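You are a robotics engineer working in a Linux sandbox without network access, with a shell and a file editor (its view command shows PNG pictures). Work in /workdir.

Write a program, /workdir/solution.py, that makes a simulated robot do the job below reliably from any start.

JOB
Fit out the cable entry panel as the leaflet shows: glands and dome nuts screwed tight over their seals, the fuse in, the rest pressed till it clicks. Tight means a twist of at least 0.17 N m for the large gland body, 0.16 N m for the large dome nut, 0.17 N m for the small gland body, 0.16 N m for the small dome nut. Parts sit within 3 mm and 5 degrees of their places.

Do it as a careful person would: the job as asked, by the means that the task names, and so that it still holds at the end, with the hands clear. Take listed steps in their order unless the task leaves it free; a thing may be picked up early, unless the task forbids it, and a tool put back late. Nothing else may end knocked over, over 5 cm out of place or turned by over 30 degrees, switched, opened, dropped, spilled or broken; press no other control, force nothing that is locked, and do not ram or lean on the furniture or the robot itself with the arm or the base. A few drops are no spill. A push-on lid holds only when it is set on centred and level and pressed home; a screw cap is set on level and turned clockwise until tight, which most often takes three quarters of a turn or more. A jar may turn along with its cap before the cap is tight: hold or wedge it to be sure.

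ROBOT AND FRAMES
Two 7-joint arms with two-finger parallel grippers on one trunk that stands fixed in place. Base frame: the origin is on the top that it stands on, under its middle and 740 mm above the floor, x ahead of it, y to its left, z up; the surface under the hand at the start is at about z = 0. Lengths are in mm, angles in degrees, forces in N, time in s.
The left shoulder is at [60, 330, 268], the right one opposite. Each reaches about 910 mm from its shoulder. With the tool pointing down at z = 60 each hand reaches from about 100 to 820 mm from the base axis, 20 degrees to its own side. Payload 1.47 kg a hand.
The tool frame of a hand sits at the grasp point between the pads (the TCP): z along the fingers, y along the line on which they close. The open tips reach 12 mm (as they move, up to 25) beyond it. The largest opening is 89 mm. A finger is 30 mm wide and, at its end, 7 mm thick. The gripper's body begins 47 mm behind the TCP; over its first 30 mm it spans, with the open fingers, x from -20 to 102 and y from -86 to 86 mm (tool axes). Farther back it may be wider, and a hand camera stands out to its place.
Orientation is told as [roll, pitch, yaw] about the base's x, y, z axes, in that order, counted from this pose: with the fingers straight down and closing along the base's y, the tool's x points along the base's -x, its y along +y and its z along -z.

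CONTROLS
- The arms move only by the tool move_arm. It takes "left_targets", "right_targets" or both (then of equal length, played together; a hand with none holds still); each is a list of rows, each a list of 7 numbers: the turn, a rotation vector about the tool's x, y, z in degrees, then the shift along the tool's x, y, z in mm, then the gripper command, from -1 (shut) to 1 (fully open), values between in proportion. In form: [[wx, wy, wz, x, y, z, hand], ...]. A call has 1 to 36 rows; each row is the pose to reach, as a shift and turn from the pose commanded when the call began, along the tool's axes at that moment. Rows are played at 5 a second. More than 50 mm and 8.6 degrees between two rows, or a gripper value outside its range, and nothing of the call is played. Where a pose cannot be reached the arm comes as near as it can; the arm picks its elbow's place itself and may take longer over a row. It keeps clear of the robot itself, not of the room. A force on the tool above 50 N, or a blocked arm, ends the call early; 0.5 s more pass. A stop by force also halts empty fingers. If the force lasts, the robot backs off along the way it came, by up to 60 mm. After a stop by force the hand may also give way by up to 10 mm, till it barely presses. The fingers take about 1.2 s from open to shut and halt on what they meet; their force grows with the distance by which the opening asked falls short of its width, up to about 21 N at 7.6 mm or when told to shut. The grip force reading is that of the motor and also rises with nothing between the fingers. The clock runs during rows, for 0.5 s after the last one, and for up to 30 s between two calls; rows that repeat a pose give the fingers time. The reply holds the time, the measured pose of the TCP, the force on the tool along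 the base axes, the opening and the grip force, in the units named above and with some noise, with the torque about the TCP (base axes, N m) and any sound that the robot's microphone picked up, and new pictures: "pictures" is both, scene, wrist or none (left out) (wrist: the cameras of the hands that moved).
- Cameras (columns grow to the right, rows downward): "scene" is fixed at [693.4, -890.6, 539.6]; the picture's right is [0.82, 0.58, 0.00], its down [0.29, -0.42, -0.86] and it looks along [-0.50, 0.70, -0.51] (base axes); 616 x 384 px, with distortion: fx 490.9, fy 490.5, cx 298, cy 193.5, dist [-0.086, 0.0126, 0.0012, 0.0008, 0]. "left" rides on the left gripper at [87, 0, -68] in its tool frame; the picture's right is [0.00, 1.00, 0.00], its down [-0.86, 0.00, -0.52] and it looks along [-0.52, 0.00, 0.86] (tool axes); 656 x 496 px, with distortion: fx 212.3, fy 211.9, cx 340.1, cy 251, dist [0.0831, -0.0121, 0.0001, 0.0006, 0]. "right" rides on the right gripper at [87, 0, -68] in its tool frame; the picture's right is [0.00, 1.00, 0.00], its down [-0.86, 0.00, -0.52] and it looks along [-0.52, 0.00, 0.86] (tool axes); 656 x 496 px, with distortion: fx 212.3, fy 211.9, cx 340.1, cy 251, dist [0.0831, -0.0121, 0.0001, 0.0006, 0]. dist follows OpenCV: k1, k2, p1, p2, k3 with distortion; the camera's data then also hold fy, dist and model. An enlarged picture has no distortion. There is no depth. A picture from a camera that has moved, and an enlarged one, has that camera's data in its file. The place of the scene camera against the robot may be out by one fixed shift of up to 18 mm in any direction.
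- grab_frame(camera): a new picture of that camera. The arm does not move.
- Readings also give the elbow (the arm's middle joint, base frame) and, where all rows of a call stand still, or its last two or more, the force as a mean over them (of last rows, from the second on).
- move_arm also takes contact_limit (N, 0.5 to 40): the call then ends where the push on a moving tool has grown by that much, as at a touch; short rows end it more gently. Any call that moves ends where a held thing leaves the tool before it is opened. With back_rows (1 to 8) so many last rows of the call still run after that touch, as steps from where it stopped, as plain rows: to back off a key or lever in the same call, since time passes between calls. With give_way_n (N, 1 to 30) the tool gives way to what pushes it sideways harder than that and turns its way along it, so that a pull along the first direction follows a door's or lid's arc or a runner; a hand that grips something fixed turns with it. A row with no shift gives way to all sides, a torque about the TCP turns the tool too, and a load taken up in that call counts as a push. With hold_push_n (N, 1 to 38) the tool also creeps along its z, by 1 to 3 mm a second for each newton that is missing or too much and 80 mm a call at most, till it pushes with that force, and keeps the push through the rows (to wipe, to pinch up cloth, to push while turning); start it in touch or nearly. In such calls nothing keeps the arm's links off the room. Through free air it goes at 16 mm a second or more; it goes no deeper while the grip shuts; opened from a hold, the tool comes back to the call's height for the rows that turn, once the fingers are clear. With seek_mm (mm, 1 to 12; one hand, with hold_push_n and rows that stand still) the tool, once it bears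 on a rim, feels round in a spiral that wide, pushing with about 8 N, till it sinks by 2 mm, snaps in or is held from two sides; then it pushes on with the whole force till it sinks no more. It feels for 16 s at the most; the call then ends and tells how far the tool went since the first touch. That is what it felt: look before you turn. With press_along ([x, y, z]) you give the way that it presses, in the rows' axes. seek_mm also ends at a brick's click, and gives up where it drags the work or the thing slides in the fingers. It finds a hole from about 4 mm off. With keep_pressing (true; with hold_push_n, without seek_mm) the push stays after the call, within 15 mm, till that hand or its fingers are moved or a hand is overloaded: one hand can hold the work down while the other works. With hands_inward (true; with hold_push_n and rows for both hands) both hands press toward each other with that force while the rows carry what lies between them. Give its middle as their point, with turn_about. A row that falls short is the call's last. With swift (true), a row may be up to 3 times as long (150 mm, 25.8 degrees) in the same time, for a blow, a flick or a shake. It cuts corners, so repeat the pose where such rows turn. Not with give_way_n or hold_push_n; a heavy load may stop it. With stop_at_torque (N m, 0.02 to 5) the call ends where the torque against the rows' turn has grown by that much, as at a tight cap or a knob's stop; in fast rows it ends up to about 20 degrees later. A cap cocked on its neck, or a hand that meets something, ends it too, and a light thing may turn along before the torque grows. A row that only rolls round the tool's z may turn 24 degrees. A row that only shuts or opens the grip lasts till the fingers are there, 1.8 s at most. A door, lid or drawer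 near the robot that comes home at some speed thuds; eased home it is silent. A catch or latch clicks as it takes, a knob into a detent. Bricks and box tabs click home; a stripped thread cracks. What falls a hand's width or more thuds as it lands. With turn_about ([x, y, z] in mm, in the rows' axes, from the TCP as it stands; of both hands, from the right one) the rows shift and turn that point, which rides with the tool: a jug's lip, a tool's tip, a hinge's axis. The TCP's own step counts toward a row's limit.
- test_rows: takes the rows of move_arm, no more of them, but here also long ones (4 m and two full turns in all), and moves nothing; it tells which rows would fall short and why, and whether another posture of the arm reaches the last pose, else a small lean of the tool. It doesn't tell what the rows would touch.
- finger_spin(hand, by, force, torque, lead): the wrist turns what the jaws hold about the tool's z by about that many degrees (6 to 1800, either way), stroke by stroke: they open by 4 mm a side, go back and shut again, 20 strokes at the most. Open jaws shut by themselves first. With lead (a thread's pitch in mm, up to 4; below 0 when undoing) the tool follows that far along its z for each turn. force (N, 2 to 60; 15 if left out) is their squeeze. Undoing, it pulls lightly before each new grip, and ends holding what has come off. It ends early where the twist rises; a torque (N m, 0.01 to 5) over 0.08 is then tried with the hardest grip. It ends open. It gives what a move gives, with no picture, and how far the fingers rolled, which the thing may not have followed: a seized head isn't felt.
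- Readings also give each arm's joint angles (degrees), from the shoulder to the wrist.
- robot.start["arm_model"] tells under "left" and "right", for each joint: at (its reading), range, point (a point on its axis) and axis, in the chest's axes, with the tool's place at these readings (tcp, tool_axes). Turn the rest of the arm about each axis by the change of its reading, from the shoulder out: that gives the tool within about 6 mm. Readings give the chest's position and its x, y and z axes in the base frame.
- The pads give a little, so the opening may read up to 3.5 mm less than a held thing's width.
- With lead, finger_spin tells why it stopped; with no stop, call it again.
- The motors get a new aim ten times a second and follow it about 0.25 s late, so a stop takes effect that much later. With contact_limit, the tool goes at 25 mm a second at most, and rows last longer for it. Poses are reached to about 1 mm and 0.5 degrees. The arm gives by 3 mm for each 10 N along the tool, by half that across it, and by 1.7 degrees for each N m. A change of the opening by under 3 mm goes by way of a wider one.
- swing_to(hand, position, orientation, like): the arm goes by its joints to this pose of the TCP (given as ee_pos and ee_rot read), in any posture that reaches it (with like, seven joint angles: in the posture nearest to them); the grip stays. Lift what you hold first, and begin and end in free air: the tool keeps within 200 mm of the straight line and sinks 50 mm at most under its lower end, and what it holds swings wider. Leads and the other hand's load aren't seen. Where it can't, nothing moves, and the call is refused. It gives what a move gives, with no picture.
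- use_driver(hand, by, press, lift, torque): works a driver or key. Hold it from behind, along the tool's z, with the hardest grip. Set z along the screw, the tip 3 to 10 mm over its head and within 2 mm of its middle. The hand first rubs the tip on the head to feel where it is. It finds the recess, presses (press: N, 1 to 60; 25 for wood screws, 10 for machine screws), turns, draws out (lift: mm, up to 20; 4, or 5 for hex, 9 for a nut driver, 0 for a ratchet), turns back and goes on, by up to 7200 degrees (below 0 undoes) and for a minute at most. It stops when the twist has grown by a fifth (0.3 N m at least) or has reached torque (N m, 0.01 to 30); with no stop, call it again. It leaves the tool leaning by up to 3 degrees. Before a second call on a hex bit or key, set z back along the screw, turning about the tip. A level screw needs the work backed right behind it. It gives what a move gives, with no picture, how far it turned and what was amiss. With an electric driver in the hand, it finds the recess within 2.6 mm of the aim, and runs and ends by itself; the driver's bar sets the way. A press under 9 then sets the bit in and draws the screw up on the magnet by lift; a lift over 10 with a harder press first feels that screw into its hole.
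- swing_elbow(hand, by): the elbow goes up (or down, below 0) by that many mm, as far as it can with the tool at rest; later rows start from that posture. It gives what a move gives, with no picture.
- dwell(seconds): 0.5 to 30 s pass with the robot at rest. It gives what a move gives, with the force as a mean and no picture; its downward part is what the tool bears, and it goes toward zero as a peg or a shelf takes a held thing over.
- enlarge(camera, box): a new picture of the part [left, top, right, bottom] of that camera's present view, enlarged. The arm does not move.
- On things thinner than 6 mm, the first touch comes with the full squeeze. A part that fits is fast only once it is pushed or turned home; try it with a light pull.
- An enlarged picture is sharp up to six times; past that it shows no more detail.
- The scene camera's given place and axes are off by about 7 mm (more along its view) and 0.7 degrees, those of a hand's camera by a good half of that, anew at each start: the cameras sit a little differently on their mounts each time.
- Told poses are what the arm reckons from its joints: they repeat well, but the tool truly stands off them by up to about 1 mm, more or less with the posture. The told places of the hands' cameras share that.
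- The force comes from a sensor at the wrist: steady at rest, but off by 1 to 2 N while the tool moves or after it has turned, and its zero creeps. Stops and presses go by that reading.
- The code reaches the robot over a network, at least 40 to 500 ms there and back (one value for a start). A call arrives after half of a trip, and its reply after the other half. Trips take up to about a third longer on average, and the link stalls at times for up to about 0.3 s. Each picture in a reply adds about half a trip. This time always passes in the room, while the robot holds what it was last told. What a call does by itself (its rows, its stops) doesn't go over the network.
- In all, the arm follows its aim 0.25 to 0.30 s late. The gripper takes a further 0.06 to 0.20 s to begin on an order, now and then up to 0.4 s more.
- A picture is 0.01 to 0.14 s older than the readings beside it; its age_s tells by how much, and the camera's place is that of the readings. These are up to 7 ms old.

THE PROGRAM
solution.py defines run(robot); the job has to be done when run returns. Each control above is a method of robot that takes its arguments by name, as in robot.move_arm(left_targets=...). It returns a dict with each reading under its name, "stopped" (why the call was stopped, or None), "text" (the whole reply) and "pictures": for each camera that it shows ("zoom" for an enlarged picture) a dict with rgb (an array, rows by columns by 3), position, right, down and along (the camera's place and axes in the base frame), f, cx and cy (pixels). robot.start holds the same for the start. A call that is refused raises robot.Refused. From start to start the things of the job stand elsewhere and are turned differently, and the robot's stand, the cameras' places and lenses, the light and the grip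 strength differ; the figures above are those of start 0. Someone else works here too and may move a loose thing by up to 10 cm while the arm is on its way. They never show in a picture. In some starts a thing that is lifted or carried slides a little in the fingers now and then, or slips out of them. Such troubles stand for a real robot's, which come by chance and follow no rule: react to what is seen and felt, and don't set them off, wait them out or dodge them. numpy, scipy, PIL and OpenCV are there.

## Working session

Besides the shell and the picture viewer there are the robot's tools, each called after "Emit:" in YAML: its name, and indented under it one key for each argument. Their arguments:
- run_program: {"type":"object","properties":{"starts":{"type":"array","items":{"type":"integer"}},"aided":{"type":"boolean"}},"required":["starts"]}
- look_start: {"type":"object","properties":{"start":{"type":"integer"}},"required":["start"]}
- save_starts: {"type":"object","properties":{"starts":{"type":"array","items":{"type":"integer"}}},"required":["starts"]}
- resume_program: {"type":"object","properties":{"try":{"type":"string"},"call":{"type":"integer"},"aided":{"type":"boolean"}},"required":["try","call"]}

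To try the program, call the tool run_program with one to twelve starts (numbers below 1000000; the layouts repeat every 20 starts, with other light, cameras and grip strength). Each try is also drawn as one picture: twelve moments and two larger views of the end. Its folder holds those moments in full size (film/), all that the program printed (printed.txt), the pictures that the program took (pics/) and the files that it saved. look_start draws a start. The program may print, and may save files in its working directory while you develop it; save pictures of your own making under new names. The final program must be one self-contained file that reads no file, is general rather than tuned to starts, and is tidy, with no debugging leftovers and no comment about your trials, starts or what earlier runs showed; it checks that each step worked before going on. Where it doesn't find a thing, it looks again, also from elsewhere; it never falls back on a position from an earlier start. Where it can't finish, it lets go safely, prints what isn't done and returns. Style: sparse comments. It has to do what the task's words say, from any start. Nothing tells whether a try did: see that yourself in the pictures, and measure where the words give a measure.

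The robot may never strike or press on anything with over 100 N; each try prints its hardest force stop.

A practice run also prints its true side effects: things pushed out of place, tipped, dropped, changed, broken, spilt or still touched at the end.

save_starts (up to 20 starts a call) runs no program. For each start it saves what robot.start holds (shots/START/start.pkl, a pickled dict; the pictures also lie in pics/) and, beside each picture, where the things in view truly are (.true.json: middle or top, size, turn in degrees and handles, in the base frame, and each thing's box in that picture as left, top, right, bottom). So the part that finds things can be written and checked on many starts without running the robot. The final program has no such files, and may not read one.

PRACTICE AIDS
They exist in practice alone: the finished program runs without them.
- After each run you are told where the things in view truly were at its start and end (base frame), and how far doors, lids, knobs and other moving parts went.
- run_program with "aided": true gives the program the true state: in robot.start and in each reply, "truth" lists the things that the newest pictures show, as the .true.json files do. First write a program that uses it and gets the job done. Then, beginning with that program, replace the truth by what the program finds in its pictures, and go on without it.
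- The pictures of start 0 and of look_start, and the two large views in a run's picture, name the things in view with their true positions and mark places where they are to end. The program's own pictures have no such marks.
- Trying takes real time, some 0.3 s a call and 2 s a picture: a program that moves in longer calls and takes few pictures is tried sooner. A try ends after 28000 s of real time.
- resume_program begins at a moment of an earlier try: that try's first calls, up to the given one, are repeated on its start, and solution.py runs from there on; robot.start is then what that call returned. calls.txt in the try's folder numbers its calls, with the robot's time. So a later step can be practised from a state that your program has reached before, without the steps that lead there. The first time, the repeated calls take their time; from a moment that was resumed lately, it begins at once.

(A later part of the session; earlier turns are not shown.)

```bash
cd /workdir && cat src/i_job.py src/z_run.py dev/hooks.py dev/vis.py dev/build.sh dev/x1.py
```

```text
# ---------------------------------------------------------------- the job

PITCH = 1.5
TIGHT = 0.36
OTHER_SURVEY = [(330, 30, 60), (330, -20, 60), (330, -65, 60), (380, -100, -40), (520, -45, -90), (520, 0, -60)]


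class Setback(Exception):
    """A step went wrong in a way that starting over with the part may mend."""


def tone_of(shape, pose, view):
    top = shape.solids[-1].high
    return np.nanmedian(view.at(view.tones, pose(around(top * [0.85, 0.85, 1], 1.5)[0])), axis=0)


def recognise(part, view, foot, reach):
    """The pose of the part if it stands upright near this place, and how well it agrees with the view."""
    shape, steps = part.shape, np.linspace(-reach, reach, 2 * int(reach / 0.9) + 1)
    poses = [level(foot, yaw) for yaw in np.arange(0, shape.period or 1, 6)]
    pose, _ = search(shape, [view], poses, grid(steps, steps, [0]), 0.7)
    pose, support = refine(shape, [view], pose, [2, 2, 0.5, 0, 0, 4 if shape.period else 0])
    gap = np.nan_to_num(tone_gap(tone_of(shape, pose, view), part.tone), nan=9.0)
    return pose, support - 0.4 * max(0.0, gap - 1)


def measure_held(shape, view, guess):
    """The pose of a part in the fingers, where it may have slid and tipped between the pads."""
    closing = view.hand.R[:, 1]
    middle = guess([0, 0, shape.height / 2])
    across = unit(np.cross(closing, middle - view.pose.p))
    frame = Pose(middle, np.c_[across, closing, np.cross(across, closing)])
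    pose, support = refine(shape, [view], guess, [1, 0.6, 0, 0.7, 1.5, 0.7], frame=frame)
    if support < 0.55:
        poses = [frame @ Pose(np.zeros(3), turn("y", angle)) @ frame.inverse() @ guess for angle in range(-24, 25, 4)]
        shifts = grid(np.arange(-8, 8.1, 0.5), [-0.5, 0, 0.5], np.arange(-8, 8.1, 2)) @ frame.R.T
        start, _ = search(shape, [view], poses, shifts, 0.5)
        slid, better = refine(shape, [view], guess, [4, 0.6, 3, 0.7, 8, 0.7], (1, 0.6, 0.4), frame, start)
        if better > support + 0.1:
            return slid, better
    return pose, support


class Job(Cell):
    def __init__(self, robot):
        super().__init__(robot)
        self.held = self.origin = None
        self.width = 0.0

    # ------------------------------------------------------------ fetching

    def hover(self, thing, part):
        """Brings the camera as nearly over the thing as it can go and looks at it."""
        arm = self.arm
        width = part.shape.across(0)
        grip = thing.foot + (part.tips + tip_reach(width)) * UP
        hands = self.handiest([arm.posed(grip, twist) for twist in range(-165, 166, 15)], width + 12, thing)
        others = [arm.posed(grip, twist) for twist in (0, 60, -60, 120, -120)]
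        for hand in hands[:4] + others:
            for offset, z in ((87, 125), (87, 175), (45, 135), (45, 200)):
                goal = Pose(np.r_[hand([-offset, 0, 0])[:2], z], hand.R)
                clear = clearances(self.boxes(), [goal], hand_points(arm.opening)).min() > 12
                if clear and abs(arm.twist(goal) - arm.twist(hand)) < 60 and self.travel(goal):
                    side = 66 if thing.radius < 4 else 36
                    return self.look(thing.foot + grid([-side, side], [-side, side], [0, 32]))
        return None

    def examine(self, thing, part):
        """The part's pose and the view of it if the thing is that part. Notes what else it is or is not."""
        view = self.hover(thing, part)
        thing.is_not.add(part.name)
        if view is None:
            return None, None
        reach = 9.0
        if thing.foot[2] and thing.radius < 4:
            steps = np.arange(-6, 6.1)
            rack, _ = search(RACK, [view], [self.rack @ level([0, 0, 0], yaw) for yaw in range(-4, 5)],
                             grid(steps, steps, [0]), 1.0)
            thing.foot, reach = rack(SOCKETS[1]), 2.0
        done = [fitted.name for fitted, _ in self.fitted]
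        kin = [other for other in PARTS if other.name not in done and (other.kind == "fuse") == (part.kind == "fuse")]
        results = [recognise(other, view, thing.foot, reach) for other in kin]
        best = int(np.argmax([support for _, support in results]))
        pose, support = results[best]
        trace(" examine", thing.foot, kin[best].name, support, truth(kin[best], pose))
        keep("case", "high", part.name, thing.foot)
        if support < 0.38:
            return None, None
        thing.foot, thing.radius = np.r_[pose.p[:2], thing.foot[2]], kin[best].shape.radius - 2
        thing.is_not, thing.doubt = {other.name for other in PARTS if other is not kin[best]}, -5.0
        self.things = [other for other in self.things
                       if other is thing or np.linalg.norm(other.foot - thing.foot) > thing.radius + 6]
        return (pose, view) if kin[best] is part else (None, view)

    def find(self, part):
        """Goes through the likely things; surveys the table anew when they turn out to be elsewhere."""
        for survey in (None, SURVEY, OTHER_SURVEY):
            if survey:
                self.survey(survey)
            for thing in sorted(self.things, key=lambda thing: thing.unlike(part))[:6]:
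                if part.name not in thing.is_not and thing.unlike(part) < 3.5:
                    pose, view = self.examine(thing, part)
                    if pose is not None:
                        return thing, pose, view
                    if view is None and not survey:
                        break
        raise Trouble(f"the {part.name} was not found standing on the table")

    def grips(self, part, pose, thing):
        """Hand poses for gripping the part, best first, each with the yaw that the part then takes in the fingers."""
        shape = part.shape
        squares = {0: [range(0, 360, 15)], 60: [range(0, 360, 60)], 360: [(0, 180), (90, 270)]}[shape.period]
        for skews in ((0,), (-10, 10), (-20, 20)) if shape.period else ((0,),):
            for angles in squares:
                width = shape.across(angles[0])
                point = np.r_[pose.p[:2], thing.foot[2] + part.tips + tip_reach(width)]
                opening = shape.across(angles[0] + skews[0]) + 11
                hands = [hanging(point, pose.yaw + angle + skew) for angle in angles for skew in skews]
                for hand in self.handiest(hands, opening, thing):
                    angle = min(angles, key=lambda angle: abs(wrap(hand.yaw - pose.yaw - angle)))
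                    seated = hanging(self.hole(part).p, self.panel.yaw + angle)
                    if shape.period < 360 or abs(self.arm.twist(seated)) < MAX_TWIST - 5:
                        yield hand, angle, width, opening

    def fetch(self, part):
        arm, shape = self.arm, part.shape
        thing, pose, high = self.find(part)
        for hand, angle, width, opening in self.grips(part, pose, thing):
            rise = shape.height + 12 - part.tips
            if abs(arm.asked - opening) > 1:
                arm.jaws(opening)
            if self.travel(hand.shifted(rise * UP), onward=hand):
                break
        else:
            raise Trouble(f"the {part.name} is out of reach")
        low = self.look(shape.box(pose, 5))
        spread = [1.5, 1.5, 0.7, 0, 0, 2 if shape.period else 0]
        pose, _ = refine(shape, [high, low], pose, spread)
        still, support = refine(shape, [low], pose, [0.6, 0.6, 0.3, 0, 0, spread[5] / 2])
        trace(" low", support, still.p - pose.p, truth(part, still))
        keep("case", "low", part.name, tuple(pose))
        if support < 0.3:
            raise Setback("it is no longer where it was seen")
        hand = Pose(np.r_[still.p[:2], hand.p[2]], hand.R)
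        arm.go(hand.shifted((rise - 8) * UP))
        if not arm.lower(arm.aim.p[2] - hand.p[2], 6, 3):
            arm.lift(rise)
            raise Setback("the fingers met something beside it")
        arm.jaws(0)
        arm.play([arm.aim])
        if not -4 < arm.opening - width < 1.5 or arm.opening < 1.5:
            arm.jaws(opening)
            arm.lift(rise)
            raise Setback("the fingers did not close on it")
        held = arm.pose.inverse() @ level(still.p, arm.pose.yaw - angle)
        self.held, self.origin, self.width = Pose(held.p * [1, 0, 1], held.R), thing, width
        self.things.remove(thing)

    # ------------------------------------------------------------ bringing it to its place

    def hole(self, part):
        return self.panel @ level([*HOLES[part.hole][0], 0])

    def check_grip(self):
        if self.arm.opening < max(self.width - 5, 1.5):
            self.held = None
            raise Setback("it slipped out of the fingers")

    def carry(self, part, poses):
        """Takes the held part to the first of these poses that it can, about 10 mm over its opening."""
        arm = self.arm
        for _ in range(3):
            for pose in poses:
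                hand = pose @ self.held.inverse()
                above = hand.shifted((part.entry + 10 - part.seat) * UP)
                way = self.way_to(above, self.held(part.shape.corners), hand)
                if way is not None:
                    break
            else:
                raise Trouble(f"the place of the {part.name} is out of reach")
            arrived = arm.glide(way)
            self.check_grip()
            if arrived:
                return pose
        raise Setback("the arm was stopped on the way")

    def seats(self, part):
        """The ways in which the part can sit in its place, handiest first."""
        arm, hole = self.arm, self.hole(part)
        point = np.r_[hole.p[:2], part.seat]
        if part.shape.period == 360:
            return [level(point, hole.yaw)]
        offset = level([0, 0, 0]) @ Pose(np.zeros(3), DOWN) @ self.held
        poses = [level(point, arm.posed(point, twist).yaw + offset.yaw) for twist in range(-150, 151, 15)]
        hands = [pose @ self.held.inverse() for pose in poses]
        hands = self.handiest(hands, self.width + 10, part.hole, 150 if part.shape.period else None)
        return [hand @ self.held for hand in hands]

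    def line_up(self, part, seat):
        """Measures the part in the fingers and the opening under it in one view. Returns the seat as seen."""
        arm, shape = self.arm, part.shape
        stack = [(other, pose) for other, pose in self.fitted if other.hole == part.hole]
        base, base_pose = stack[0] if stack else (None, self.hole(part))
        socket = base.shape if stack else Shape(prism(-0.02, 0, HOLES[part.hole][1]))
        points = np.vstack([shape.box(arm.pose @ self.held, 4), socket.box(base_pose, 2)])
        view = self.look(points, base)
        guess = view.hand @ self.held
        pose, support = measure_held(shape, view, guess)
        trace(" in hand", support, view.hand.R.T @ (pose.p - guess.p), spin_of(view.hand.R.T @ pose.R @ guess.R.T @ view.hand.R), truth(part, pose))
        keep("case", "held", part.name, (tuple(self.held), tuple(base_pose)))
        self.held = view.hand.inverse() @ pose
        view.screens += shape.placed(pose)
        found, support = refine(socket, [view], base_pose, [0.5, 0.5, 0, 0, 0, 2 if socket.period else 0], (1, 0.6, 0.4))
        trace(" socket", support, found.p - base_pose.p, found.p - self.hole(part).p)
        return level(np.r_[(found.p if support > 0.3 else seat.p)[:2], part.seat], seat.yaw)

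    def foot_height(self):
        return (self.arm.pose @ self.held).p[2]

    def insert(self, part):
        """Lowers the held part into or onto its place, as far as it goes without turning. Returns its seat."""
        arm = self.arm
        stop, slack = {"body": (5, 1.5), "nut": (5, 0.8), "seal": (1, 2), "snap": (0, 2.5), "fuse": (2.5, 3)}[part.kind]
        seat = self.carry(part, self.seats(part))
        for attempt in range(4):
            seat = self.line_up(part, seat)
            hand = seat @ self.held.inverse()
            arm.go(hand.shifted((part.entry + 3 - part.seat) * UP))
            arm.sounds.clear()
            arm.lower(arm.aim.p[2] - hand.p[2] - stop + 1.5, 8 if part.kind in ("seal", "snap") else 4.5)
            trace(" inserted", self.foot_height() - part.seat - stop, arm.sounds)
            if self.foot_height() > part.seat + stop + slack and part.kind != "fuse":
                arm.play([arm.aim] * 2, hold_push_n=8, seek_mm=2 + attempt)
                trace(" sought", self.foot_height() - part.seat - stop, arm.sounds, (arm.pose @ self.held).p - seat.p)
            self.check_grip()
            if self.foot_height() < part.seat + stop + slack:
                return seat
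            arm.go(hand.shifted((part.entry + 10 - part.seat) * UP), 10)
            self.check_grip()
        raise Setback("it does not go into its place")

    def let_go(self, rest):
        """Takes the push off the part and opens the fingers."""
        arm = self.arm
        push = arm.force[2] - rest[2]
        if push > 3:
            arm.play([arm.aim.shifted(max(1.2, 0.3 * push) * UP)] * 2)
        arm.jaws(self.width + 10)
        self.held = None

    # ------------------------------------------------------------ making it fast

    def inspect(self, part, guess, rises, yaws=(0,)):
        """The pose of a part in its place, which may stand higher or be turned; None if it is not there."""
        shape = part.shape
        view = self.look(np.vstack([shape.box(guess.shifted(rise * UP), 4) for rise in (min(rises), max(rises))]))
        poses = [guess @ level([0, 0, 0], yaw) for yaw in yaws]
        pose, _ = search(shape, [view], poses, np.outer(rises, UP), 0.5)
        pose, support = refine(shape, [view], pose, [0.25, 0.25, 1.5, 0, 0, 3 if shape.period else 0], (1, 0.6, 0.4))
        trace(" inspect", support, pose, "proud", pose.p[2] - part.seat, truth(part, pose))
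        keep("case", "placed", part.name, tuple(guess))
        return pose if support > 0.3 else None

    def wind(self, part, seat):
        """With open fingers, turns the hand back and sets it square on the flats. Returns the part's pose."""
        arm = self.arm
        foot = arm.aim.p[2] - part.tips - tip_reach(self.width)
        guess = level(np.r_[seat.p[:2], foot], arm.aim.yaw)
        arm.roll(-60 * ((155 - arm.wound()) // 60), rest=1)
        pose = self.inspect(part, guess, np.arange(-3, 5, 0.4), range(-30, 30, 4))
        if pose is None:
            raise Setback("it is not in its place")
        yaw = arm.aim.yaw + wrap(pose.yaw - arm.aim.yaw, 60) - 0.5
        yaw -= 60 * (arm.wound() + yaw - arm.aim.yaw > MAX_TWIST)
        arm.go(hanging(np.r_[seat.p[:2], pose.p[2] + part.tips + tip_reach(self.width)], yaw))
        return pose

    def tighten(self, part):
        """Turns on in small steps with the hardest grip until the twist at rest shows that it is tight."""
        arm = self.arm
        arm.play([arm.aim] * 2)
        rest = arm.moment[2]
        arm.jaws(0)
        for _ in range(12):
            arm.roll(1.0 if part.kind == "body" else 3.0, PITCH, rest=2)
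            if arm.moment[2] - rest >= TIGHT:
                return True
        return False

    def screw(self, part, seat):
        arm = self.arm
        start = arm.aim @ self.held
        turns = [level(-PITCH * angle / 360 * UP, -angle) for angle in range(8, 121, 8)]
        arm.play([start @ step @ self.held.inverse() for step in turns], stop_at_torque=0.5)
        arm.jaws(self.width + 11)
        self.held = None
        resisted = False
        for _ in range(14):
            pose = self.wind(part, seat)
            proud = pose.p[2] - part.seat
            tight = resisted and self.tighten(part)
            if not tight:
                arm.jaws(self.width - 3)
                stroke = min(arm.wound() + 150, 300)
                resisted = not arm.roll(stroke, PITCH, 23 if proud > 2 else 9, rest=1, stop_at_torque=0.25)
                resisted |= arm.opening > self.width + 1.5
            arm.jaws(self.width + 11)
            if tight:
                if proud > 1.8:
                    raise Trouble(f"the {part.name} binds before it is down")
                return level(seat.p, arm.pose.yaw)
        raise Trouble(f"the {part.name} does not get tight")

    def press(self, part, seat, force):
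        """Presses the top of the part with the finger tips."""
        arm = self.arm
        opening = max(0.0, np.ptp((seat(part.shape.solids[-1].high) @ arm.aim.R)[:, 1]) - 11)
        arm.jaws(opening)
        top = part.seat + part.shape.height + tip_reach(opening)
        arm.lower(arm.aim.p[2] - top + 5, force)
        trace(" pressed", arm.pose.p[2] - top, arm.sounds)

    def clicked(self):
        sounds = [sound for sound in self.arm.sounds if sound in ("snap", "pop")]
        return sounds[-1:] == ["snap"]

    def seat_it(self, part, seat, rest):
        """Lets go of a part that is pushed in, and presses it until it is seen and heard to be home."""
        arm = self.arm
        self.let_go(rest)
        above = hanging(np.r_[seat.p[:2], part.seat + part.shape.height + 14 + tip_reach(0)], arm.aim.yaw)
        for force in (10, 18, 28, None):
            arm.go(above, 15)
            pose = self.inspect(part, seat, np.arange(-1.2, 10, 0.4))
            if pose is None:
                raise Setback("it is not in its place")
            if pose.p[2] - part.seat < 1.5 and (part.kind != "snap" or self.clicked()):
                return seat
            if force:
                self.press(part, seat, force)
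        raise Trouble(f"the {part.name} does not go home")

    def fit(self, part):
        for _ in range(5):
            try:
                trace("=====", part.name)
                self.fetch(part)
                rest = self.arm.force
                seat = self.insert(part)
                pose = self.screw(part, seat) if part.kind in ("body", "nut") else self.seat_it(part, seat, rest)
                self.fitted.append((part, pose))
                self.arm.lift(max(0.0, part.seat + part.shape.height + 40 - self.arm.aim.p[2]))
                return
            except Setback as setback:
                trace("SETBACK", part.name, setback)
                print(f"{part.name}: {setback}; trying again")
                self.put_back(part)
                self.survey(SURVEY)
        raise Trouble(f"the {part.name} could not be fitted")

    def put_back(self, part):
        """Sets a held part down where it came from."""
        arm = self.arm
        if self.held is None:
            return
        for twist in (0, 45, -45, 90, -90, 135, -135):
            pose = level(self.origin.foot, arm.posed(self.origin.foot, twist).yaw)
            hand = pose @ self.held.inverse()
            way = self.way_to(hand.shifted(40 * UP), self.held(part.shape.corners), hand)
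            if way is not None and self.handiest([hand], self.width + 10) and arm.glide(way):
                arm.lower(42, 5, 2)
                arm.jaws(self.width + 10)
                self.held = None
                arm.lift(50)
                return
        raise Trouble(f"the {part.name} could not be put down")


def run(robot):
    robot = Spy(robot)  # dev
    job = Job(robot)
    try:
        job.choose_arm()
        job.get_bearings()
        keep("setup", job)
        for part in chosen(robot):
            job.fit(part)
    except (Trouble, robot.Refused) as trouble:
        trace("TROUBLE", trouble)
        print(f"Stopped: {trouble}")
    if job.arm is not None:
        job.arm.lift(max(0.0, 220 - job.arm.aim.p[2]))
    done = [part.name for part, _ in job.fitted]
    missing = [part.name for part in PARTS if part.name not in done]
    print("Not done: " + ", ".join(missing) if missing else "The panel is fitted out.")
    keep("end", job)


# ---- dev hooks
import pickle, builtins, time
LOG=open('log.txt','w'); DEV={'t':0,'truth':{},'n':0,'data':[]}
def fmt(x):
    if isinstance(x,Arm):
        a=x; ex=[l[:130] for l in DEV.get('text','').split('\n') if not l.startswith(('left_','right_','t:','chest','left joints','right joints','stopped','stops so'))]
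        return f"p{fmt(a.pose.p)} e{fmt(a.pose.p-a.aim.p)} yaw{a.pose.yaw%360:.1f} F{fmt(a.force)} M{a.moment[2]:.2f} o{a.opening} q7 {a.joints[6]} {a.stopped[:18]+a.stopped[28:90]} {ex or ''}"
    if isinstance(x,Pose): return f"<{fmt(x.p)} y{wrap(x.yaw):.1f} t{min(x.tilt,180-x.tilt):.1f}>"
    if isinstance(x,(np.ndarray,np.floating,float)): return str(np.round(np.asarray(x,float),2).tolist()).replace(', ',',')
    if isinstance(x,(list,tuple)): return '['+','.join(fmt(v) for v in x)+']'
    if isinstance(x,dict): return '{'+','.join(f'{k}:{fmt(v)}' for k,v in x.items())+'}' if x else ''
    return str(x)
def trace(*a): builtins.print(f"{DEV['t']:.0f}",*map(fmt,a),file=LOG,flush=True)
def keep(kind,*a):
    if kind=='reply':
        r=a[1]; DEV['t']=r['t']; DEV['text']=r['text']
        for t in r.get('truth') or []: DEV['truth'][t['name']]=t
    if kind=='picture':
        DEV['n']+=1; DEV['last']=dict(a[1],position=a[2].told.p); DEV['arm']=a[0]; DEV['view']=a[2]
    if kind=='case':
        pickle.dump(dict(zip(('tag','name','extra'),a),picture=DEV['last'],mount=DEV['arm'].mount,table=DEV['arm'].lens.table,hand=tuple(DEV['view'].hand),opening=DEV['arm'].opening,truth=DEV['truth'].get(a[1]),t=DEV['t']),open('cases.pkl','ab'))
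    if kind=='setup':
        c=a[0]; arm=c.arm
        pickle.dump(dict(mount=arm.mount,panel=tuple(c.panel),leaflet=tuple(c.leaflet),truth=dict(DEV['truth']),side=arm.side,table=arm.lens.table,opening=0),open('setup.pkl','wb'))
    if kind=='end' and 'END' in globals(): END(a[0])
def truth(part,pose):
    t=DEV['truth'].get(part.name)
    if not t or DEV.get('seen',{}).get(part.name)!=DEV['n']: return ''
    h=t['size'][2]; e=pose([0,0,h/2])-t['centre']
    return f"TRUTH e{fmt(e)} foot{t['foot_top_z'][0]} yaw{t['yaw']} eyaw{wrap(pose.yaw-t['yaw'],part.shape.period or 1e-9):.1f} tilt{t['tilt']}"
class Spy:
    def __init__(s,r): s.r=r; s.start=r.start; s.Refused=r.Refused
    def __getattr__(s,n):
        f=getattr(s.r,n)
        def g(**k):
            r=f(**k)
            for t in r.get('truth') or []: DEV['truth'][t['name']]=t; DEV.setdefault('seen',{})[t['name']]=DEV['n']+(n in('enlarge','grab_frame'))
            if n=='test_rows' and 'fall short' in r['text']: trace('   test:',r['text'][:150])
            return r
        return g
import sys,glob,pickle,json,time,os
import numpy as np
from PIL import Image
sys.path.insert(0,'/workdir/dev')
def fmt(x):
    if isinstance(x,(np.ndarray,np.floating,float)): return str(np.round(np.asarray(x,float),2).tolist()).replace(', ',',')
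    if isinstance(x,(list,tuple)): return '['+','.join(fmt(v) for v in x)+']'
    return str(x)
QUIET=[False]
def trace(*a):
    if not QUIET[0]: print(*map(fmt,a))
def keep(*a,**k): pass
for f in sorted(glob.glob('/workdir/src/[a-y]_*.py')): exec(compile(open(f).read(),f,'exec'))
def load(f):
    d=json.load(open(f.replace('.png','.json'))); d['rgb']=np.array(Image.open(f).convert('RGB')); return d
def canvas(v): return np.ascontiguousarray(np.clip(v.rgb,0,255).astype(np.uint8))
def dots(im,uv,c=(255,0,255),r=0):
    for u in uv:
        if np.isfinite(u).all() and abs(u).max()<5000: cv2.circle(im,(int(round(u[0])),int(round(u[1]))),r,c,-1)
def sheet(ims,cols,scale=1,out='/workdir/v/a.png'):
    h=max(i.shape[0] for i in ims); w=max(i.shape[1] for i in ims)
    ims=[np.pad(i,((0,h-i.shape[0]),(0,w-i.shape[1]),(0,0))) for i in ims]; ims+=[ims[0]*0]*(-len(ims)%cols)
    big=np.vstack([np.hstack(ims[i:i+cols]) for i in range(0,len(ims),cols)])
    if scale!=1: big=cv2.resize(big,None,fx=scale,fy=scale,interpolation=cv2.INTER_AREA if scale<1 else cv2.INTER_CUBIC)
    Image.fromarray(big).save(out)
def label(im,t,y=14): cv2.putText(im,t,(3,y),0,.5,(255,255,0),1,cv2.LINE_AA); return im
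def cases(pattern):
    out=[]
    for f in sorted(glob.glob(f'/workdir/runs/{pattern}/cases.pkl')):
        with open(f,'rb') as h:
            while True:
                try: c=pickle.load(h)
                except EOFError: break
                c['run']=f.split('/')[-2]; c['hand']=Pose(*c['hand']); out.append(c)
    return out
def view(c): return View(c['picture'],c['mount'],c['table'])
PART={p.name:p for p in PARTS}
SEAT=Pose(np.array([87,0,-68.]),np.array([[0,1,0],[-.857,0,-.515],[-.515,0,.857]]).T)
def tile(v,items,size=380,pad=1.5,mid=None,rad=None):
    sh,P=items[0]; im=canvas(v); mid=P([0,0,sh.height/2]) if mid is None else mid; c=v.project(mid); s=(rad or max(sh.radius,sh.height/2)*pad)/v.pixel_size(mid)
    A=np.array([[1,0,s-c[0]],[0,1,s-c[1]]])*size/2/s
    im=cv2.warpAffine(im,A,(size,size),flags=cv2.INTER_CUBIC); im=(255*(im/255.)**.7).astype(np.uint8)
    for (sh,P),col in zip(items,[(255,0,255),(255,255,0),(0,255,255)]): dots(im,v.project(P(sh.visible(P,v)[0]))@A[:,:2].T+A[:,2],col,1)
    return im
#!/bin/bash
# build.sh [experiment.py]
cd /workdir; cat src/[a-y]_*.py dev/hooks.py dev/mode.py ${1:-src/z_run.py} > solution.py; python3 -c "import ast;ast.parse(open('solution.py').read())"


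def run(robot):
    robot = Spy(robot); job = Job(robot); job.choose_arm(); job.get_bearings(); arm = job.arm
    def ok(poses):
        poses = poses[::-1][::len(poses) // 24 + 1][::-1]
        t = robot.r.test_rows(**{f"{arm.side}_targets": arm.rows(poses, 45)})["text"]
        return 'Y' if 'fall short' not in t else 'b' if "robot's body" in t else 'j', t
    for az in (-88, -60):
        job.overhead(260, az, 0)
        arm.go(arm.posed(np.r_[arm.aim.p[:2], 150], 0))
        trace('AZ', az, arm.joints)
        for by in (0, -120, -120):
            if by:
                r = robot.swing_elbow(hand=arm.side, by=by); arm.read(r); trace('elbow', r[arm.side + '_elbow'], arm.joints, arm.pose.p - arm.aim.p)
            for r in (110, 138, 165, 190):
                row = []
                for lean in ((0, 12, 22, 32) if not by else (0,)):
                    s = ''
                    for tw in (-90, -60, -30, 0, 30, 60, 90):
                        p = arm.shoulder + level([0, 0, 30], arm.sign * az)([r, 0, 0])
                        h = arm.posed(p, tw); h = Pose(h.p, spin(lean * np.cross(UP, h.R[:, 0])) @ h.R)
                        mid = h.shifted(100 * UP)
                        c, t = ok(arm.line(mid) + arm.line(h, start=mid)); s += c
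                        if r == 138 and lean == 0 and tw == 0: trace(t[:500])
                    row.append(f'{lean}:{s}')
                trace('r', r, ' '.join(row))
        r = robot.swing_elbow(hand=arm.side, by=400); arm.read(r); trace('elbow', r[arm.side + '_elbow'], arm.joints)
    job.fit(PARTS[8]); job.fit(PARTS[10])
    part = PARTS[11]; job.fetch(part)
    seat = job.carry(part, job.seats(part)); seat = job.line_up(part, seat); hand = seat @ job.held.inverse()
    def note(tag): trace('X', tag, 'foot', job.foot_height(), 'F', arm.force - rest, 'M', arm.moment - m0, 'o', arm.opening, arm.sounds); arm.sounds.clear()
    for rep in range(2):
        arm.go(hand.shifted(10 * UP)); arm.play([arm.aim] * 3); rest, m0 = arm.force, arm.moment
        arm.lower(7, 8); note('near')
        for k in range(9):
            arm.play([arm.aim.shifted(-1.1 * UP)] * 4); note('down')
        for k in range(12):
            arm.play([arm.aim.shifted(1.1 * UP)] * 4); note('up')
    for rep in range(2):
        arm.go(hand.shifted(10 * UP)); arm.play([arm.aim] * 3); rest, m0 = arm.force, arm.moment
        arm.lower(8, 8); note('near')
        for f in (4, 6, 8, 10, 12, 15, 18, 22, 10, 4):
            arm.play([arm.aim] * 5, hold_push_n=f); note(f'hold{f}')
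        for k in range(5):
            arm.play([arm.aim.shifted(1.1 * UP)] * 4); note('up')
```

```bash
cd /workdir && ls runs | tail -20; for s in 104 107; do echo == $s; grep -E "^[0-9]+ X" runs/021_start$s/log.txt | cut -c1-150 | head -80; done
```

```text
019_start2
019_start3
019_start5
019_start6
019_start8
020_start100
020_start101
020_start102
020_start103
020_start104
020_start105
020_start106
020_start107
020_start108
020_start109
020_start110
020_start111
021_start103
021_start104
021_start107
== 104
216 X near foot 58.56 F [0.8,-0.6,0.4] M [0.07,0.1,-0.01] o 15.6 []
218 X down foot 58.16 F [0.5,-0.6,0.4] M [0.05,0.09,-0.02] o 15.6 []
219 X down foot 57.86 F [0.3,-1.2,2.9] M [0.05,0.14,-0.01] o 15.6 []
221 X down foot 57.76 F [-0.9,-1.7,5.6] M [0.01,0.15,-0.01] o 15.6 []
222 X down foot 57.66 F [-2.1,-2.6,8.2] M [0.01,0.17,-0.01] o 15.6 []
224 X down foot 56.76 F [-3.7,-4.1,9.5] M [-0.01,0.21,-0.04] o 15.6 [snap]
226 X down foot 56.56 F [-3.4,-3.6,11.0] M [-0.02,0.22,-0.04] o 15.6 []
227 X down foot 55.96 F [-4.2,-4.1,12.8] M [-0.05,0.21,-0.03] o 15.6 []
229 X down foot 54.86 F [-4.0,-4.4,13.7] M [-0.09,0.23,-0.02] o 15.6 []
230 X down foot 53.86 F [-3.8,-7.3,14.6] M [-0.12,0.22,-0.01] o 15.6 []
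232 X up foot 53.86 F [-3.1,-3.4,10.6] M [-0.06,0.21,0.0] o 15.6 []
233 X up foot 53.76 F [-1.6,-5.4,9.2] M [-0.14,0.17,0.0] o 15.6 []
235 X up foot 53.86 F [0.7,-4.0,3.6] M [-0.09,0.09,-0.02] o 15.6 []
236 X up foot 53.86 F [1.7,-3.1,1.2] M [-0.09,0.08,-0.02] o 15.6 []
238 X up foot 54.76 F [0.9,-2.4,0.8] M [-0.01,0.05,-0.02] o 15.6 [pop]
240 X up foot 55.86 F [0.8,-1.5,-0.1] M [0.06,0.08,-0.02] o 15.6 []
241 X up foot 56.96 F [0.6,-0.9,0.0] M [0.04,0.07,-0.01] o 15.6 []
242 X up foot 57.66 F [1.0,-0.5,0.0] M [0.06,0.13,-0.01] o 15.6 []
244 X up foot 58.66 F [0.6,-0.7,0.2] M [0.08,0.06,-0.02] o 15.6 []
246 X up foot 59.66 F [0.4,-0.7,0.1] M [0.08,0.04,-0.02] o 15.6 []
247 X up foot 60.56 F [0.7,-0.9,-0.2] M [0.1,0.09,-0.02] o 15.6 []
249 X up foot 62.56 F [0.5,-0.2,0.4] M [0.01,0.05,-0.01] o 15.6 []
253 X near foot 58.96 F [-0.5,0.5,-0.2] M [-0.06,-0.07,0.01] o 15.6 []
255 X down foot 57.76 F [-0.8,0.4,-0.1] M [-0.05,-0.11,0.01] o 15.6 []
256 X down foot 56.76 F [0.5,-0.6,0.0] M [-0.05,-0.02,0.02] o 15.6 []
258 X down foot 55.56 F [0.0,-0.4,-0.2] M [-0.01,-0.05,0.01] o 15.6 []
260 X down foot 54.96 F [-0.2,0.3,0.4] M [-0.06,-0.07,0.01] o 15.6 []
261 X down foot 54.96 F [-0.6,0.3,2.4] M [-0.1,-0.04,0.02] o 15.6 []
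263 X down foot 54.86 F [-1.7,-0.8,5.1] M [-0.08,-0.07,0.02] o 15.6 []
264 X down foot 54.56 F [-2.3,-1.7,7.6] M [-0.09,-0.03,0.02] o 15.6 []
266 X down foot 53.66 F [-1.7,-2.4,7.9] M [-0.13,-0.01,0.01] o 15.6 []
267 X down foot 53.56 F [-5.1,-3.1,13.7] M [-0.16,0.13,0.01] o 15.6 []
269 X up foot 53.66 F [-4.4,-2.5,11.6] M [-0.16,0.09,0.0] o 15.6 []
270 X up foot 53.66 F [-1.4,-1.5,7.7] M [-0.13,-0.05,0.01] o 15.6 []
272 X up foot 53.76 F [0.1,-0.7,4.5] M [-0.1,-0.06,0.01] o 15.6 []
274 X up foot 53.76 F [-1.1,-0.2,2.5] M [-0.05,-0.09,0.01] o 15.6 []
275 X up foot 54.66 F [-0.6,0.3,0.7] M [-0.05,-0.06,0.01] o 15.6 []
277 X up foot 55.96 F [-0.5,0.4,0.0] M [-0.05,-0.06,0.02] o 15.6 []
278 X up foot 56.86 F [-0.4,0.4,0.0] M [-0.06,-0.06,0.0] o 15.6 []
280 X up foot 57.76 F [-0.1,0.2,-0.1] M [-0.03,-0.01,0.0] o 15.6 []
281 X up foot 58.56 F [-0.3,0.2,-0.1] M [-0.02,-0.04,0.01] o 15.6 []
283 X up foot 59.56 F [-0.4,0.6,-0.3] M [-0.07,-0.05,0.01] o 15.6 []
284 X up foot 60.56 F [-0.4,0.3,-0.2] M [-0.03,-0.06,0.01] o 15.6 []
286 X up foot 62.46 F [-0.1,0.1,-0.6] M [0.0,-0.02,0.0] o 15.6 []
291 X near foot 57.56 F [0.2,-0.3,-0.3] M [0.04,0.02,0.02] o 15.6 []
292 X hold4 foot 54.66 F [0.5,-2.0,4.6] M [0.05,0.03,0.01] o 15.6 []
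294 X hold6 foot 54.66 F [0.4,-1.9,4.4] M [0.04,0.04,0.01] o 15.6 []
296 X hold8 foot 53.76 F [-2.6,-2.3,8.3] M [-0.05,0.11,0.01] o 15.6 []
298 X hold10 foot 53.76 F [-2.8,-2.3,8.4] M [-0.07,0.11,0.0] o 15.6 []
299 X hold12 foot 53.76 F [-1.7,-2.6,10.0] M [-0.14,0.09,0.0] o 15.6 []
301 X hold15 foot 53.66 F [-3.3,-4.1,15.2] M [-0.15,0.2,0.0] o 15.6 []
303 X hold18 foot 53.66 F [-4.3,-4.7,17.8] M [-0.17,0.22,-0.01] o 15.6 []
305 X hold22 foot 53.56 F [-5.5,-5.5,20.6] M [-0.25,0.29,0.0] o 15.6 [snap]
306 X hold10 foot 53.76 F [-0.6,-2.4,9.6] M [-0.15,0.22,0.0] o 15.6 [pop]
308 X hold4 foot 53.86 F [1.1,-1.2,4.5] M [-0.03,0.03,0.01] o 15.6 []
310 X up foot 53.86 F [0.3,-0.5,3.2] M [-0.05,0.11,0.0] o 15.6 []
311 X up foot 53.86 F [0.1,-0.4,-0.1] M [-0.01,0.02,0.01] o 15.6 []
313 X up foot 55.66 F [0.2,-0.5,-0.6] M [0.01,0.0,0.01] o 15.6 []
314 X up foot 56.76 F [0.0,-0.7,-0.3] M [0.07,-0.02,0.0] o 15.6 []
316 X up foot 57.36 F [0.2,-0.2,-0.5] M [0.0,0.02,0.0] o 15.6 []
321 X near foot 56.36 F [1.8,-0.1,0.0] M [-0.11,-0.06,0.0] o 15.6 []
322 X hold4 foot 54.46 F [1.0,-1.6,4.6] M [-0.03,-0.08,0.01] o 15.6 []
324 X hold6 foot 54.46 F [0.9,-1.8,4.7] M [-0.05,-0.07,0.01] o 15.6 []
326 X hold8 foot 53.56 F [-0.4,-2.1,7.8] M [-0.09,-0.07,0.01] o 15.6 []
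328 X hold10 foot 53.56 F [-0.1,-2.4,7.9] M [-0.11,-0.03,0.01] o 15.6 []
329 X hold12 foot 53.46 F [-1.3,-3.2,10.8] M [-0.14,-0.02,0.02] o 15.6 []
331 X hold15 foot 53.46 F [-2.1,-4.0,13.3] M [-0.14,0.04,0.01] o 15.6 []
333 X hold18 foot 53.46 F [-4.0,-5.7,18.9] M [-0.17,0.16,-0.01] o 15.6 [snap]
334 X hold22 foot 53.46 F [-5.2,-6.3,21.9] M [-0.2,0.23,0.0] o 15.6 []
336 X hold10 foot 53.46 F [-0.9,-3.3,10.5] M [-0.12,0.04,-0.03] o 15.6 []
338 X hold4 foot 53.56 F [1.5,-1.4,4.9] M [-0.14,-0.01,0.01] o 15.6 [pop]
340 X up foot 53.56 F [1.6,-1.2,2.7] M [-0.05,-0.14,0.01] o 15.6 []
341 X up foot 53.76 F [0.2,0.0,0.6] M [-0.09,-0.11,0.01] o 15.6 []
343 X up foot 55.06 F [2.2,-0.7,0.1] M [-0.06,-0.07,0.0] o 15.6 []
344 X up foot 56.26 F [3.3,-0.5,0.0] M [-0.02,-0.04,0.0] o 15.6 []
346 X up foot 57.16 F [-0.3,0.2,-0.4] M [-0.04,-0.03,0.0] o 15.6 []
== 107
204 X near foot 59.05 F [-0.1,-0.7,-0.1] M [0.11,-0.03,0.0] o 15.7 []
205 X down foot 57.75 F [0.1,-0.4,-0.2] M [0.06,0.01,0.0] o 15.7 []
207 X down foot 57.65 F [0.3,-0.4,2.3] M [0.09,0.03,0.0] o 15.7 []
208 X down foot 57.45 F [-0.6,0.4,5.4] M [0.13,0.1,0.01] o 15.7 []
210 X down foot 56.65 F [-2.2,1.8,7.1] M [0.16,0.13,0.02] o 15.7 [snap]
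211 X down foot 56.55 F [-2.9,1.8,9.0] M [0.19,0.09,0.02] o 15.7 []
212 X down foot 56.45 F [-3.7,2.8,11.2] M [0.23,0.07,0.01] o 15.7 []
214 X down foot 56.35 F [-5.2,3.5,14.3] M [0.21,0.14,0.01] o 15.7 []
215 X down foot 56.05 F [-4.9,3.6,15.6] M [0.19,0.06,0.01] o 15.7 [pop]
217 X down foot 55.25 F [-4.1,4.6,16.8] M [0.24,-0.02,0.01] o 15.7 []
218 X up foot 55.35 F [-3.0,3.6,13.3] M [0.2,-0.05,0.0] o 15.7 []
220 X up foot 55.35 F [-1.9,2.8,10.1] M [0.16,-0.08,0.0] o 15.7 []
221 X up foot 55.35 F [-0.5,2.0,7.4] M [0.13,-0.08,0.0] o 15.7 []
222 X up foot 55.35 F [0.4,0.9,4.5] M [0.12,-0.13,0.01] o 15.7 []
224 X up foot 55.35 F [1.0,0.0,2.4] M [0.09,-0.17,0.0] o 15.7 []
225 X up foot 55.45 F [0.3,-0.3,0.2] M [0.11,-0.07,0.0] o 15.7 []
227 X up foot 56.55 F [0.1,-0.5,0.5] M [0.08,-0.02,0.0] o 15.7 []
228 X up foot 57.45 F [0.0,0.0,-0.4] M [0.02,-0.03,0.0] o 15.7 []
230 X up foot 58.65 F [1.0,-0.2,-0.2] M [0.04,-0.05,-0.01] o 15.7 []
231 X up foot 59.65 F [0.5,-0.3,-0.3] M [0.05,-0.03,-0.01] o 15.7 []
233 X up foot 60.45 F [-0.1,-0.4,-0.2] M [0.07,-0.07,0.0] o 15.7 []
234 X up foot 61.95 F [0.1,-0.4,-0.3] M [0.07,-0.05,0.0] o 15.7 []
239 X near foot 59.05 F [-1.6,0.9,-0.4] M [-0.13,-0.14,0.02] o 15.7 []
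240 X down foot 57.75 F [-1.5,0.7,-0.2] M [-0.07,-0.03,0.02] o 15.7 []
242 X down foot 56.75 F [-1.8,0.6,-0.1] M [-0.04,-0.03,0.02] o 15.7 []
243 X down foot 56.45 F [-1.5,0.9,2.2] M [-0.12,-0.01,0.02] o 15.7 []
244 X down foot 56.25 F [-1.2,1.3,4.6] M [-0.05,-0.06,0.02] o 15.7 []
246 X down foot 55.15 F [-3.2,2.0,6.5] M [-0.01,-0.02,0.02] o 15.7 []
247 X down foot 55.15 F [-2.0,2.9,7.7] M [-0.04,-0.07,0.02] o 15.7 []
249 X down foot 55.05 F [-3.0,3.8,10.7] M [0.02,-0.06,0.01] o 15.7 []
250 X down foot 55.05 F [-3.8,4.2,13.2] M [0.12,0.0,0.02] o 15.7 []
252 X down foot 55.05 F [-5.0,5.4,16.3] M [0.1,0.02,0.01] o 15.7 []
253 X up foot 55.05 F [-3.8,4.9,13.7] M [0.05,0.03,0.01] o 15.7 []
254 X up foot 55.05 F [-2.9,4.0,10.8] M [0.03,-0.01,0.01] o 15.7 []
256 X up foot 55.05 F [-1.8,2.9,8.0] M [0.02,-0.03,0.02] o 15.7 []
257 X up foot 55.15 F [-0.7,2.0,5.3] M [0.0,-0.08,0.02] o 15.7 []
259 X up foot 55.15 F [0.1,1.4,2.6] M [-0.05,-0.08,0.02] o 15.7 []
260 X up foot 55.15 F [-1.4,1.1,0.0] M [-0.06,-0.06,0.02] o 15.7 []
262 X up foot 56.45 F [-1.8,1.2,0.6] M [-0.11,-0.05,0.01] o 15.7 []
263 X up foot 57.55 F [-2.1,1.1,-0.3] M [-0.1,-0.07,0.02] o 15.7 []
264 X up foot 58.45 F [-2.1,1.0,0.1] M [-0.09,-0.06,0.02] o 15.7 []
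266 X up foot 59.55 F [-1.7,1.2,0.0] M [-0.13,-0.02,0.02] o 15.7 []
267 X up foot 60.65 F [-1.3,1.3,-0.4] M [-0.15,0.05,0.02] o 15.7 []
269 X up foot 62.45 F [-1.8,1.1,-0.1] M [-0.12,-0.02,0.02] o 15.7 []
274 X near foot 57.45 F [-0.2,0.5,0.5] M [-0.06,0.01,0.01] o 15.7 []
275 X hold4 foot 55.35 F [0.5,1.4,3.0] M [0.06,-0.01,0.0] o 15.7 []
277 X hold6 foot 55.35 F [-2.2,2.1,6.5] M [0.02,0.09,0.0] o 15.7 []
278 X hold8 foot 55.35 F [-1.1,2.8,8.1] M [0.06,0.01,0.0] o 15.7 []
280 X hold10 foot 55.35 F [-1.8,4.0,10.7] M [0.05,0.04,0.0] o 15.7 []
282 X hold12 foot 55.35 F [-1.9,4.1,10.8] M [0.07,0.05,0.0] o 15.7 []
283 X hold15 foot 55.25 F [-3.6,5.5,16.5] M [0.14,0.17,0.0] o 15.7 []
285 X hold18 foot 54.55 F [-3.5,5.8,17.7] M [0.19,0.15,0.0] o 15.7 []
287 X hold22 foot 53.25 F [-6.6,7.8,22.7] M [0.19,0.15,0.0] o 15.7 [snap]
288 X hold10 foot 53.25 F [-1.7,2.9,10.9] M [0.17,0.07,0.0] o 15.7 [pop]
290 X hold4 foot 53.35 F [0.5,0.2,3.3] M [0.06,0.03,0.0] o 15.7 []
291 X up foot 53.55 F [1.5,0.8,0.9] M [-0.02,-0.02,-0.01] o 15.7 []
293 X up foot 54.65 F [1.9,0.8,0.9] M [0.01,-0.04,0.0] o 15.7 []
294 X up foot 55.55 F [0.2,0.7,0.6] M [-0.02,-0.07,0.0] o 15.7 []
296 X up foot 56.35 F [-0.1,0.1,0.2] M [0.01,0.06,0.0] o 15.7 [pop]
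297 X up foot 57.35 F [-0.5,0.4,0.3] M [-0.03,0.01,0.0] o 15.7 []
302 X near foot 56.95 F [1.3,-0.8,0.5] M [0.11,0.08,0.01] o 15.7 [snap]
303 X hold4 foot 54.45 F [1.8,0.5,6.0] M [0.12,0.05,0.01] o 15.7 []
305 X hold6 foot 54.45 F [1.9,0.5,5.7] M [0.08,0.06,0.01] o 15.7 []
307 X hold8 foot 53.15 F [0.2,1.6,8.3] M [0.16,0.08,0.01] o 15.7 []
308 X hold10 foot 53.15 F [-1.4,-0.3,10.3] M [0.1,0.14,0.01] o 15.7 []
310 X hold12 foot 53.15 F [-1.5,-0.3,11.0] M [0.13,0.13,0.02] o 15.7 []
312 X hold15 foot 53.15 F [-3.8,1.0,16.6] M [0.19,0.2,0.04] o 15.7 []
313 X hold18 foot 53.35 F [-3.5,2.4,17.0] M [0.18,0.14,0.02] o 15.7 [snap]
315 X hold22 foot 53.25 F [-3.2,7.4,24.6] M [0.29,0.12,0.0] o 15.7 []
316 X hold10 foot 53.25 F [1.6,3.8,12.6] M [0.23,0.01,-0.01] o 15.7 []
318 X hold4 foot 53.25 F [3.0,0.2,2.7] M [0.09,-0.01,0.0] o 15.7 [pop]
320 X up foot 53.35 F [4.1,-0.3,-0.3] M [0.06,-0.08,0.01] o 15.7 []
321 X up foot 54.75 F [3.7,-0.2,0.2] M [0.05,0.0,0.0] o 15.7 []
322 X up foot 55.05 F [4.2,-0.5,0.1] M [0.04,0.01,0.0] o 15.7 []
324 X up foot 56.25 F [4.1,-0.9,-1.0] M [0.08,-0.02,0.0] o 15.7 []
325 X up foot 57.25 F [1.7,-1.0,0.0] M [0.12,0.02,0.0] o 15.7 []
```

View /workdir/start0/pics/000_scene.png

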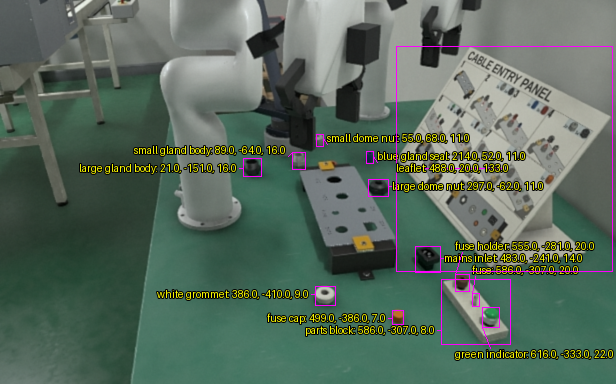

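```bash
cd /workdir && cat dev/snaps.py && python3 dev/snaps.py '020_*' | cut -c1-170 | head -60
```

```text
import re,sys,glob
for f in sorted(glob.glob(f'/workdir/runs/{sys.argv[1]}/log.txt')):
    cur=None; out={}
    for l in open(f):
        m=re.match(r'\d+ ===== (.*)',l)
        if m: cur=m.group(1); out.setdefault(cur,[]); on=False; continue
        if cur not in('green indicator','mains inlet','fuse holder','white grommet','fuse cap'): continue
        if 'in hand' in l: on=True
        if not on: continue
        m=re.search(r'move \d+ (\{.*?\})? +p.*? F(\[.*?\]) M\S+ o(\S+)',l)
        h=re.search(r"heard: ([a-z, ]+)",l)
        if m and (m.group(1) or h):
            o=m.group(1) or ''; k='seek' if 'seek' in o else 'hold' if 'hold' in o else 'L'+re.search(r':([\d.]+)',o).group(1) if o else 'mv'
            out[cur].append(k+('!' if 'stopped' in l else '')+('50N' if '50 N' in l else '')+(f"({h.group(1)})" if h else '')+('' if 'stopped' in l and k!='seek' else m.group(2)))
        m=re.search(r'(inserted|sought|proud) (\S+)',l)
        if m: out[cur].append(m.group(1)[0]+m.group(2))
    for k,v in out.items():
        if v: print(f.split('/')[-2][9:],k.split()[-1],' '.join(v))
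100 indicator L8(snap)[-0.5,-4.4,5.4] i0.32 p1.32
100 inlet L8(snap)[-1.5,-1.3,3.4] i-0.19 p0.61
100 holder L8!(snap) i0.0 p0.71
100 grommet L8!(snap) i0.62 p1.08
100 cap L8! i1.44 p1.08 L10!(snap) p0.32
102 indicator L8(snap)[-1.0,-0.4,3.3] i-0.11 p-0.76
102 inlet L8(snap)[-1.8,-1.1,3.3] i-0.09 p-0.37
102 holder L8! i17.69 seek!(snap)[-0.8,-0.4,0.0] s-0.11 p0.62
102 grommet L8! i5.72 seek!(snap)[0.7,0.2,0.5] s0.42 p1.0
102 cap L8[-1.5,-0.2,5.1] i0.73 p0.56 L10!(snap) p-0.21
103 indicator L8! i19.38 seek!(snap)[0.3,0.0,0.3] s0.78 p1.26
103 inlet L8!(snap) i-0.26 p0.2
103 holder L8! i18.16 seek!(snap)[1.0,0.5,0.5] s-0.03 p0.18
103 grommet L8(snap)[-2.0,-2.0,3.7] i0.31 p-0.43
103 cap L8!(snap) i0.4 mv(pop)[0.0,-0.2,-0.1] p1.39 L10!50N(snap) p-0.58
104 indicator L8(snap)[-1.5,-1.4,4.1] i0.2 p0.64
104 inlet L8! i13.84 seek!(snap)[0.3,0.2,0.0] s-0.75 p-0.07
104 holder L8!(snap) i0.36 p0.27
104 grommet L8(snap)[-2.3,-1.5,6.1] i0.29 p0.36
104 cap L8! i1.6 p1.33 L10!(snap, pop) p-0.47 L18[-3.9,-1.2,12.9] p-1.39 L28[-3.1,-3.2,13.0] p-0.36
105 indicator L8(snap)[-1.9,-1.3,3.6] i-0.22 p0.71
106 indicator L8! i18.78 seek!(snap)[0.4,0.4,0.7] s0.38 p-0.27
106 inlet L8[-0.5,-0.7,2.8] i0.1 mv(snap)[0.1,-0.1,0.3] p-0.31
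106 holder L8! i18.34 seek!(snap)[0.3,0.7,0.3] s-0.26 p0.45
106 grommet L8! i5.15 seek!(snap)[0.2,0.8,0.6] s-0.24 p0.71
106 cap L8! i1.22 p1.07 L10!(snap) p0.2
107 indicator L8(snap)[0.2,0.5,3.6] i0.52 p1.09
107 inlet L8(snap)[-1.8,2.2,6.0] i0.45 p-0.54
107 holder L8(snap)[-1.8,2.0,5.1] i0.8 p0.67
107 grommet L8(snap)[-2.6,2.0,5.8] i0.46 p1.16
107 cap L8! i1.63 p1.28 L10!(snap) p0.82
110 indicator L8(snap)[-2.2,1.0,5.2] i0.31 p1.1
110 inlet L8(snap)[-1.9,1.6,4.6] i0.28 p0.36
110 holder L8!(snap) i0.44 p0.2
110 grommet L8(snap)[-1.5,1.8,6.3] i0.69 p0.44
110 cap L8! i1.49 p1.73 L10!(snap) p0.22
```

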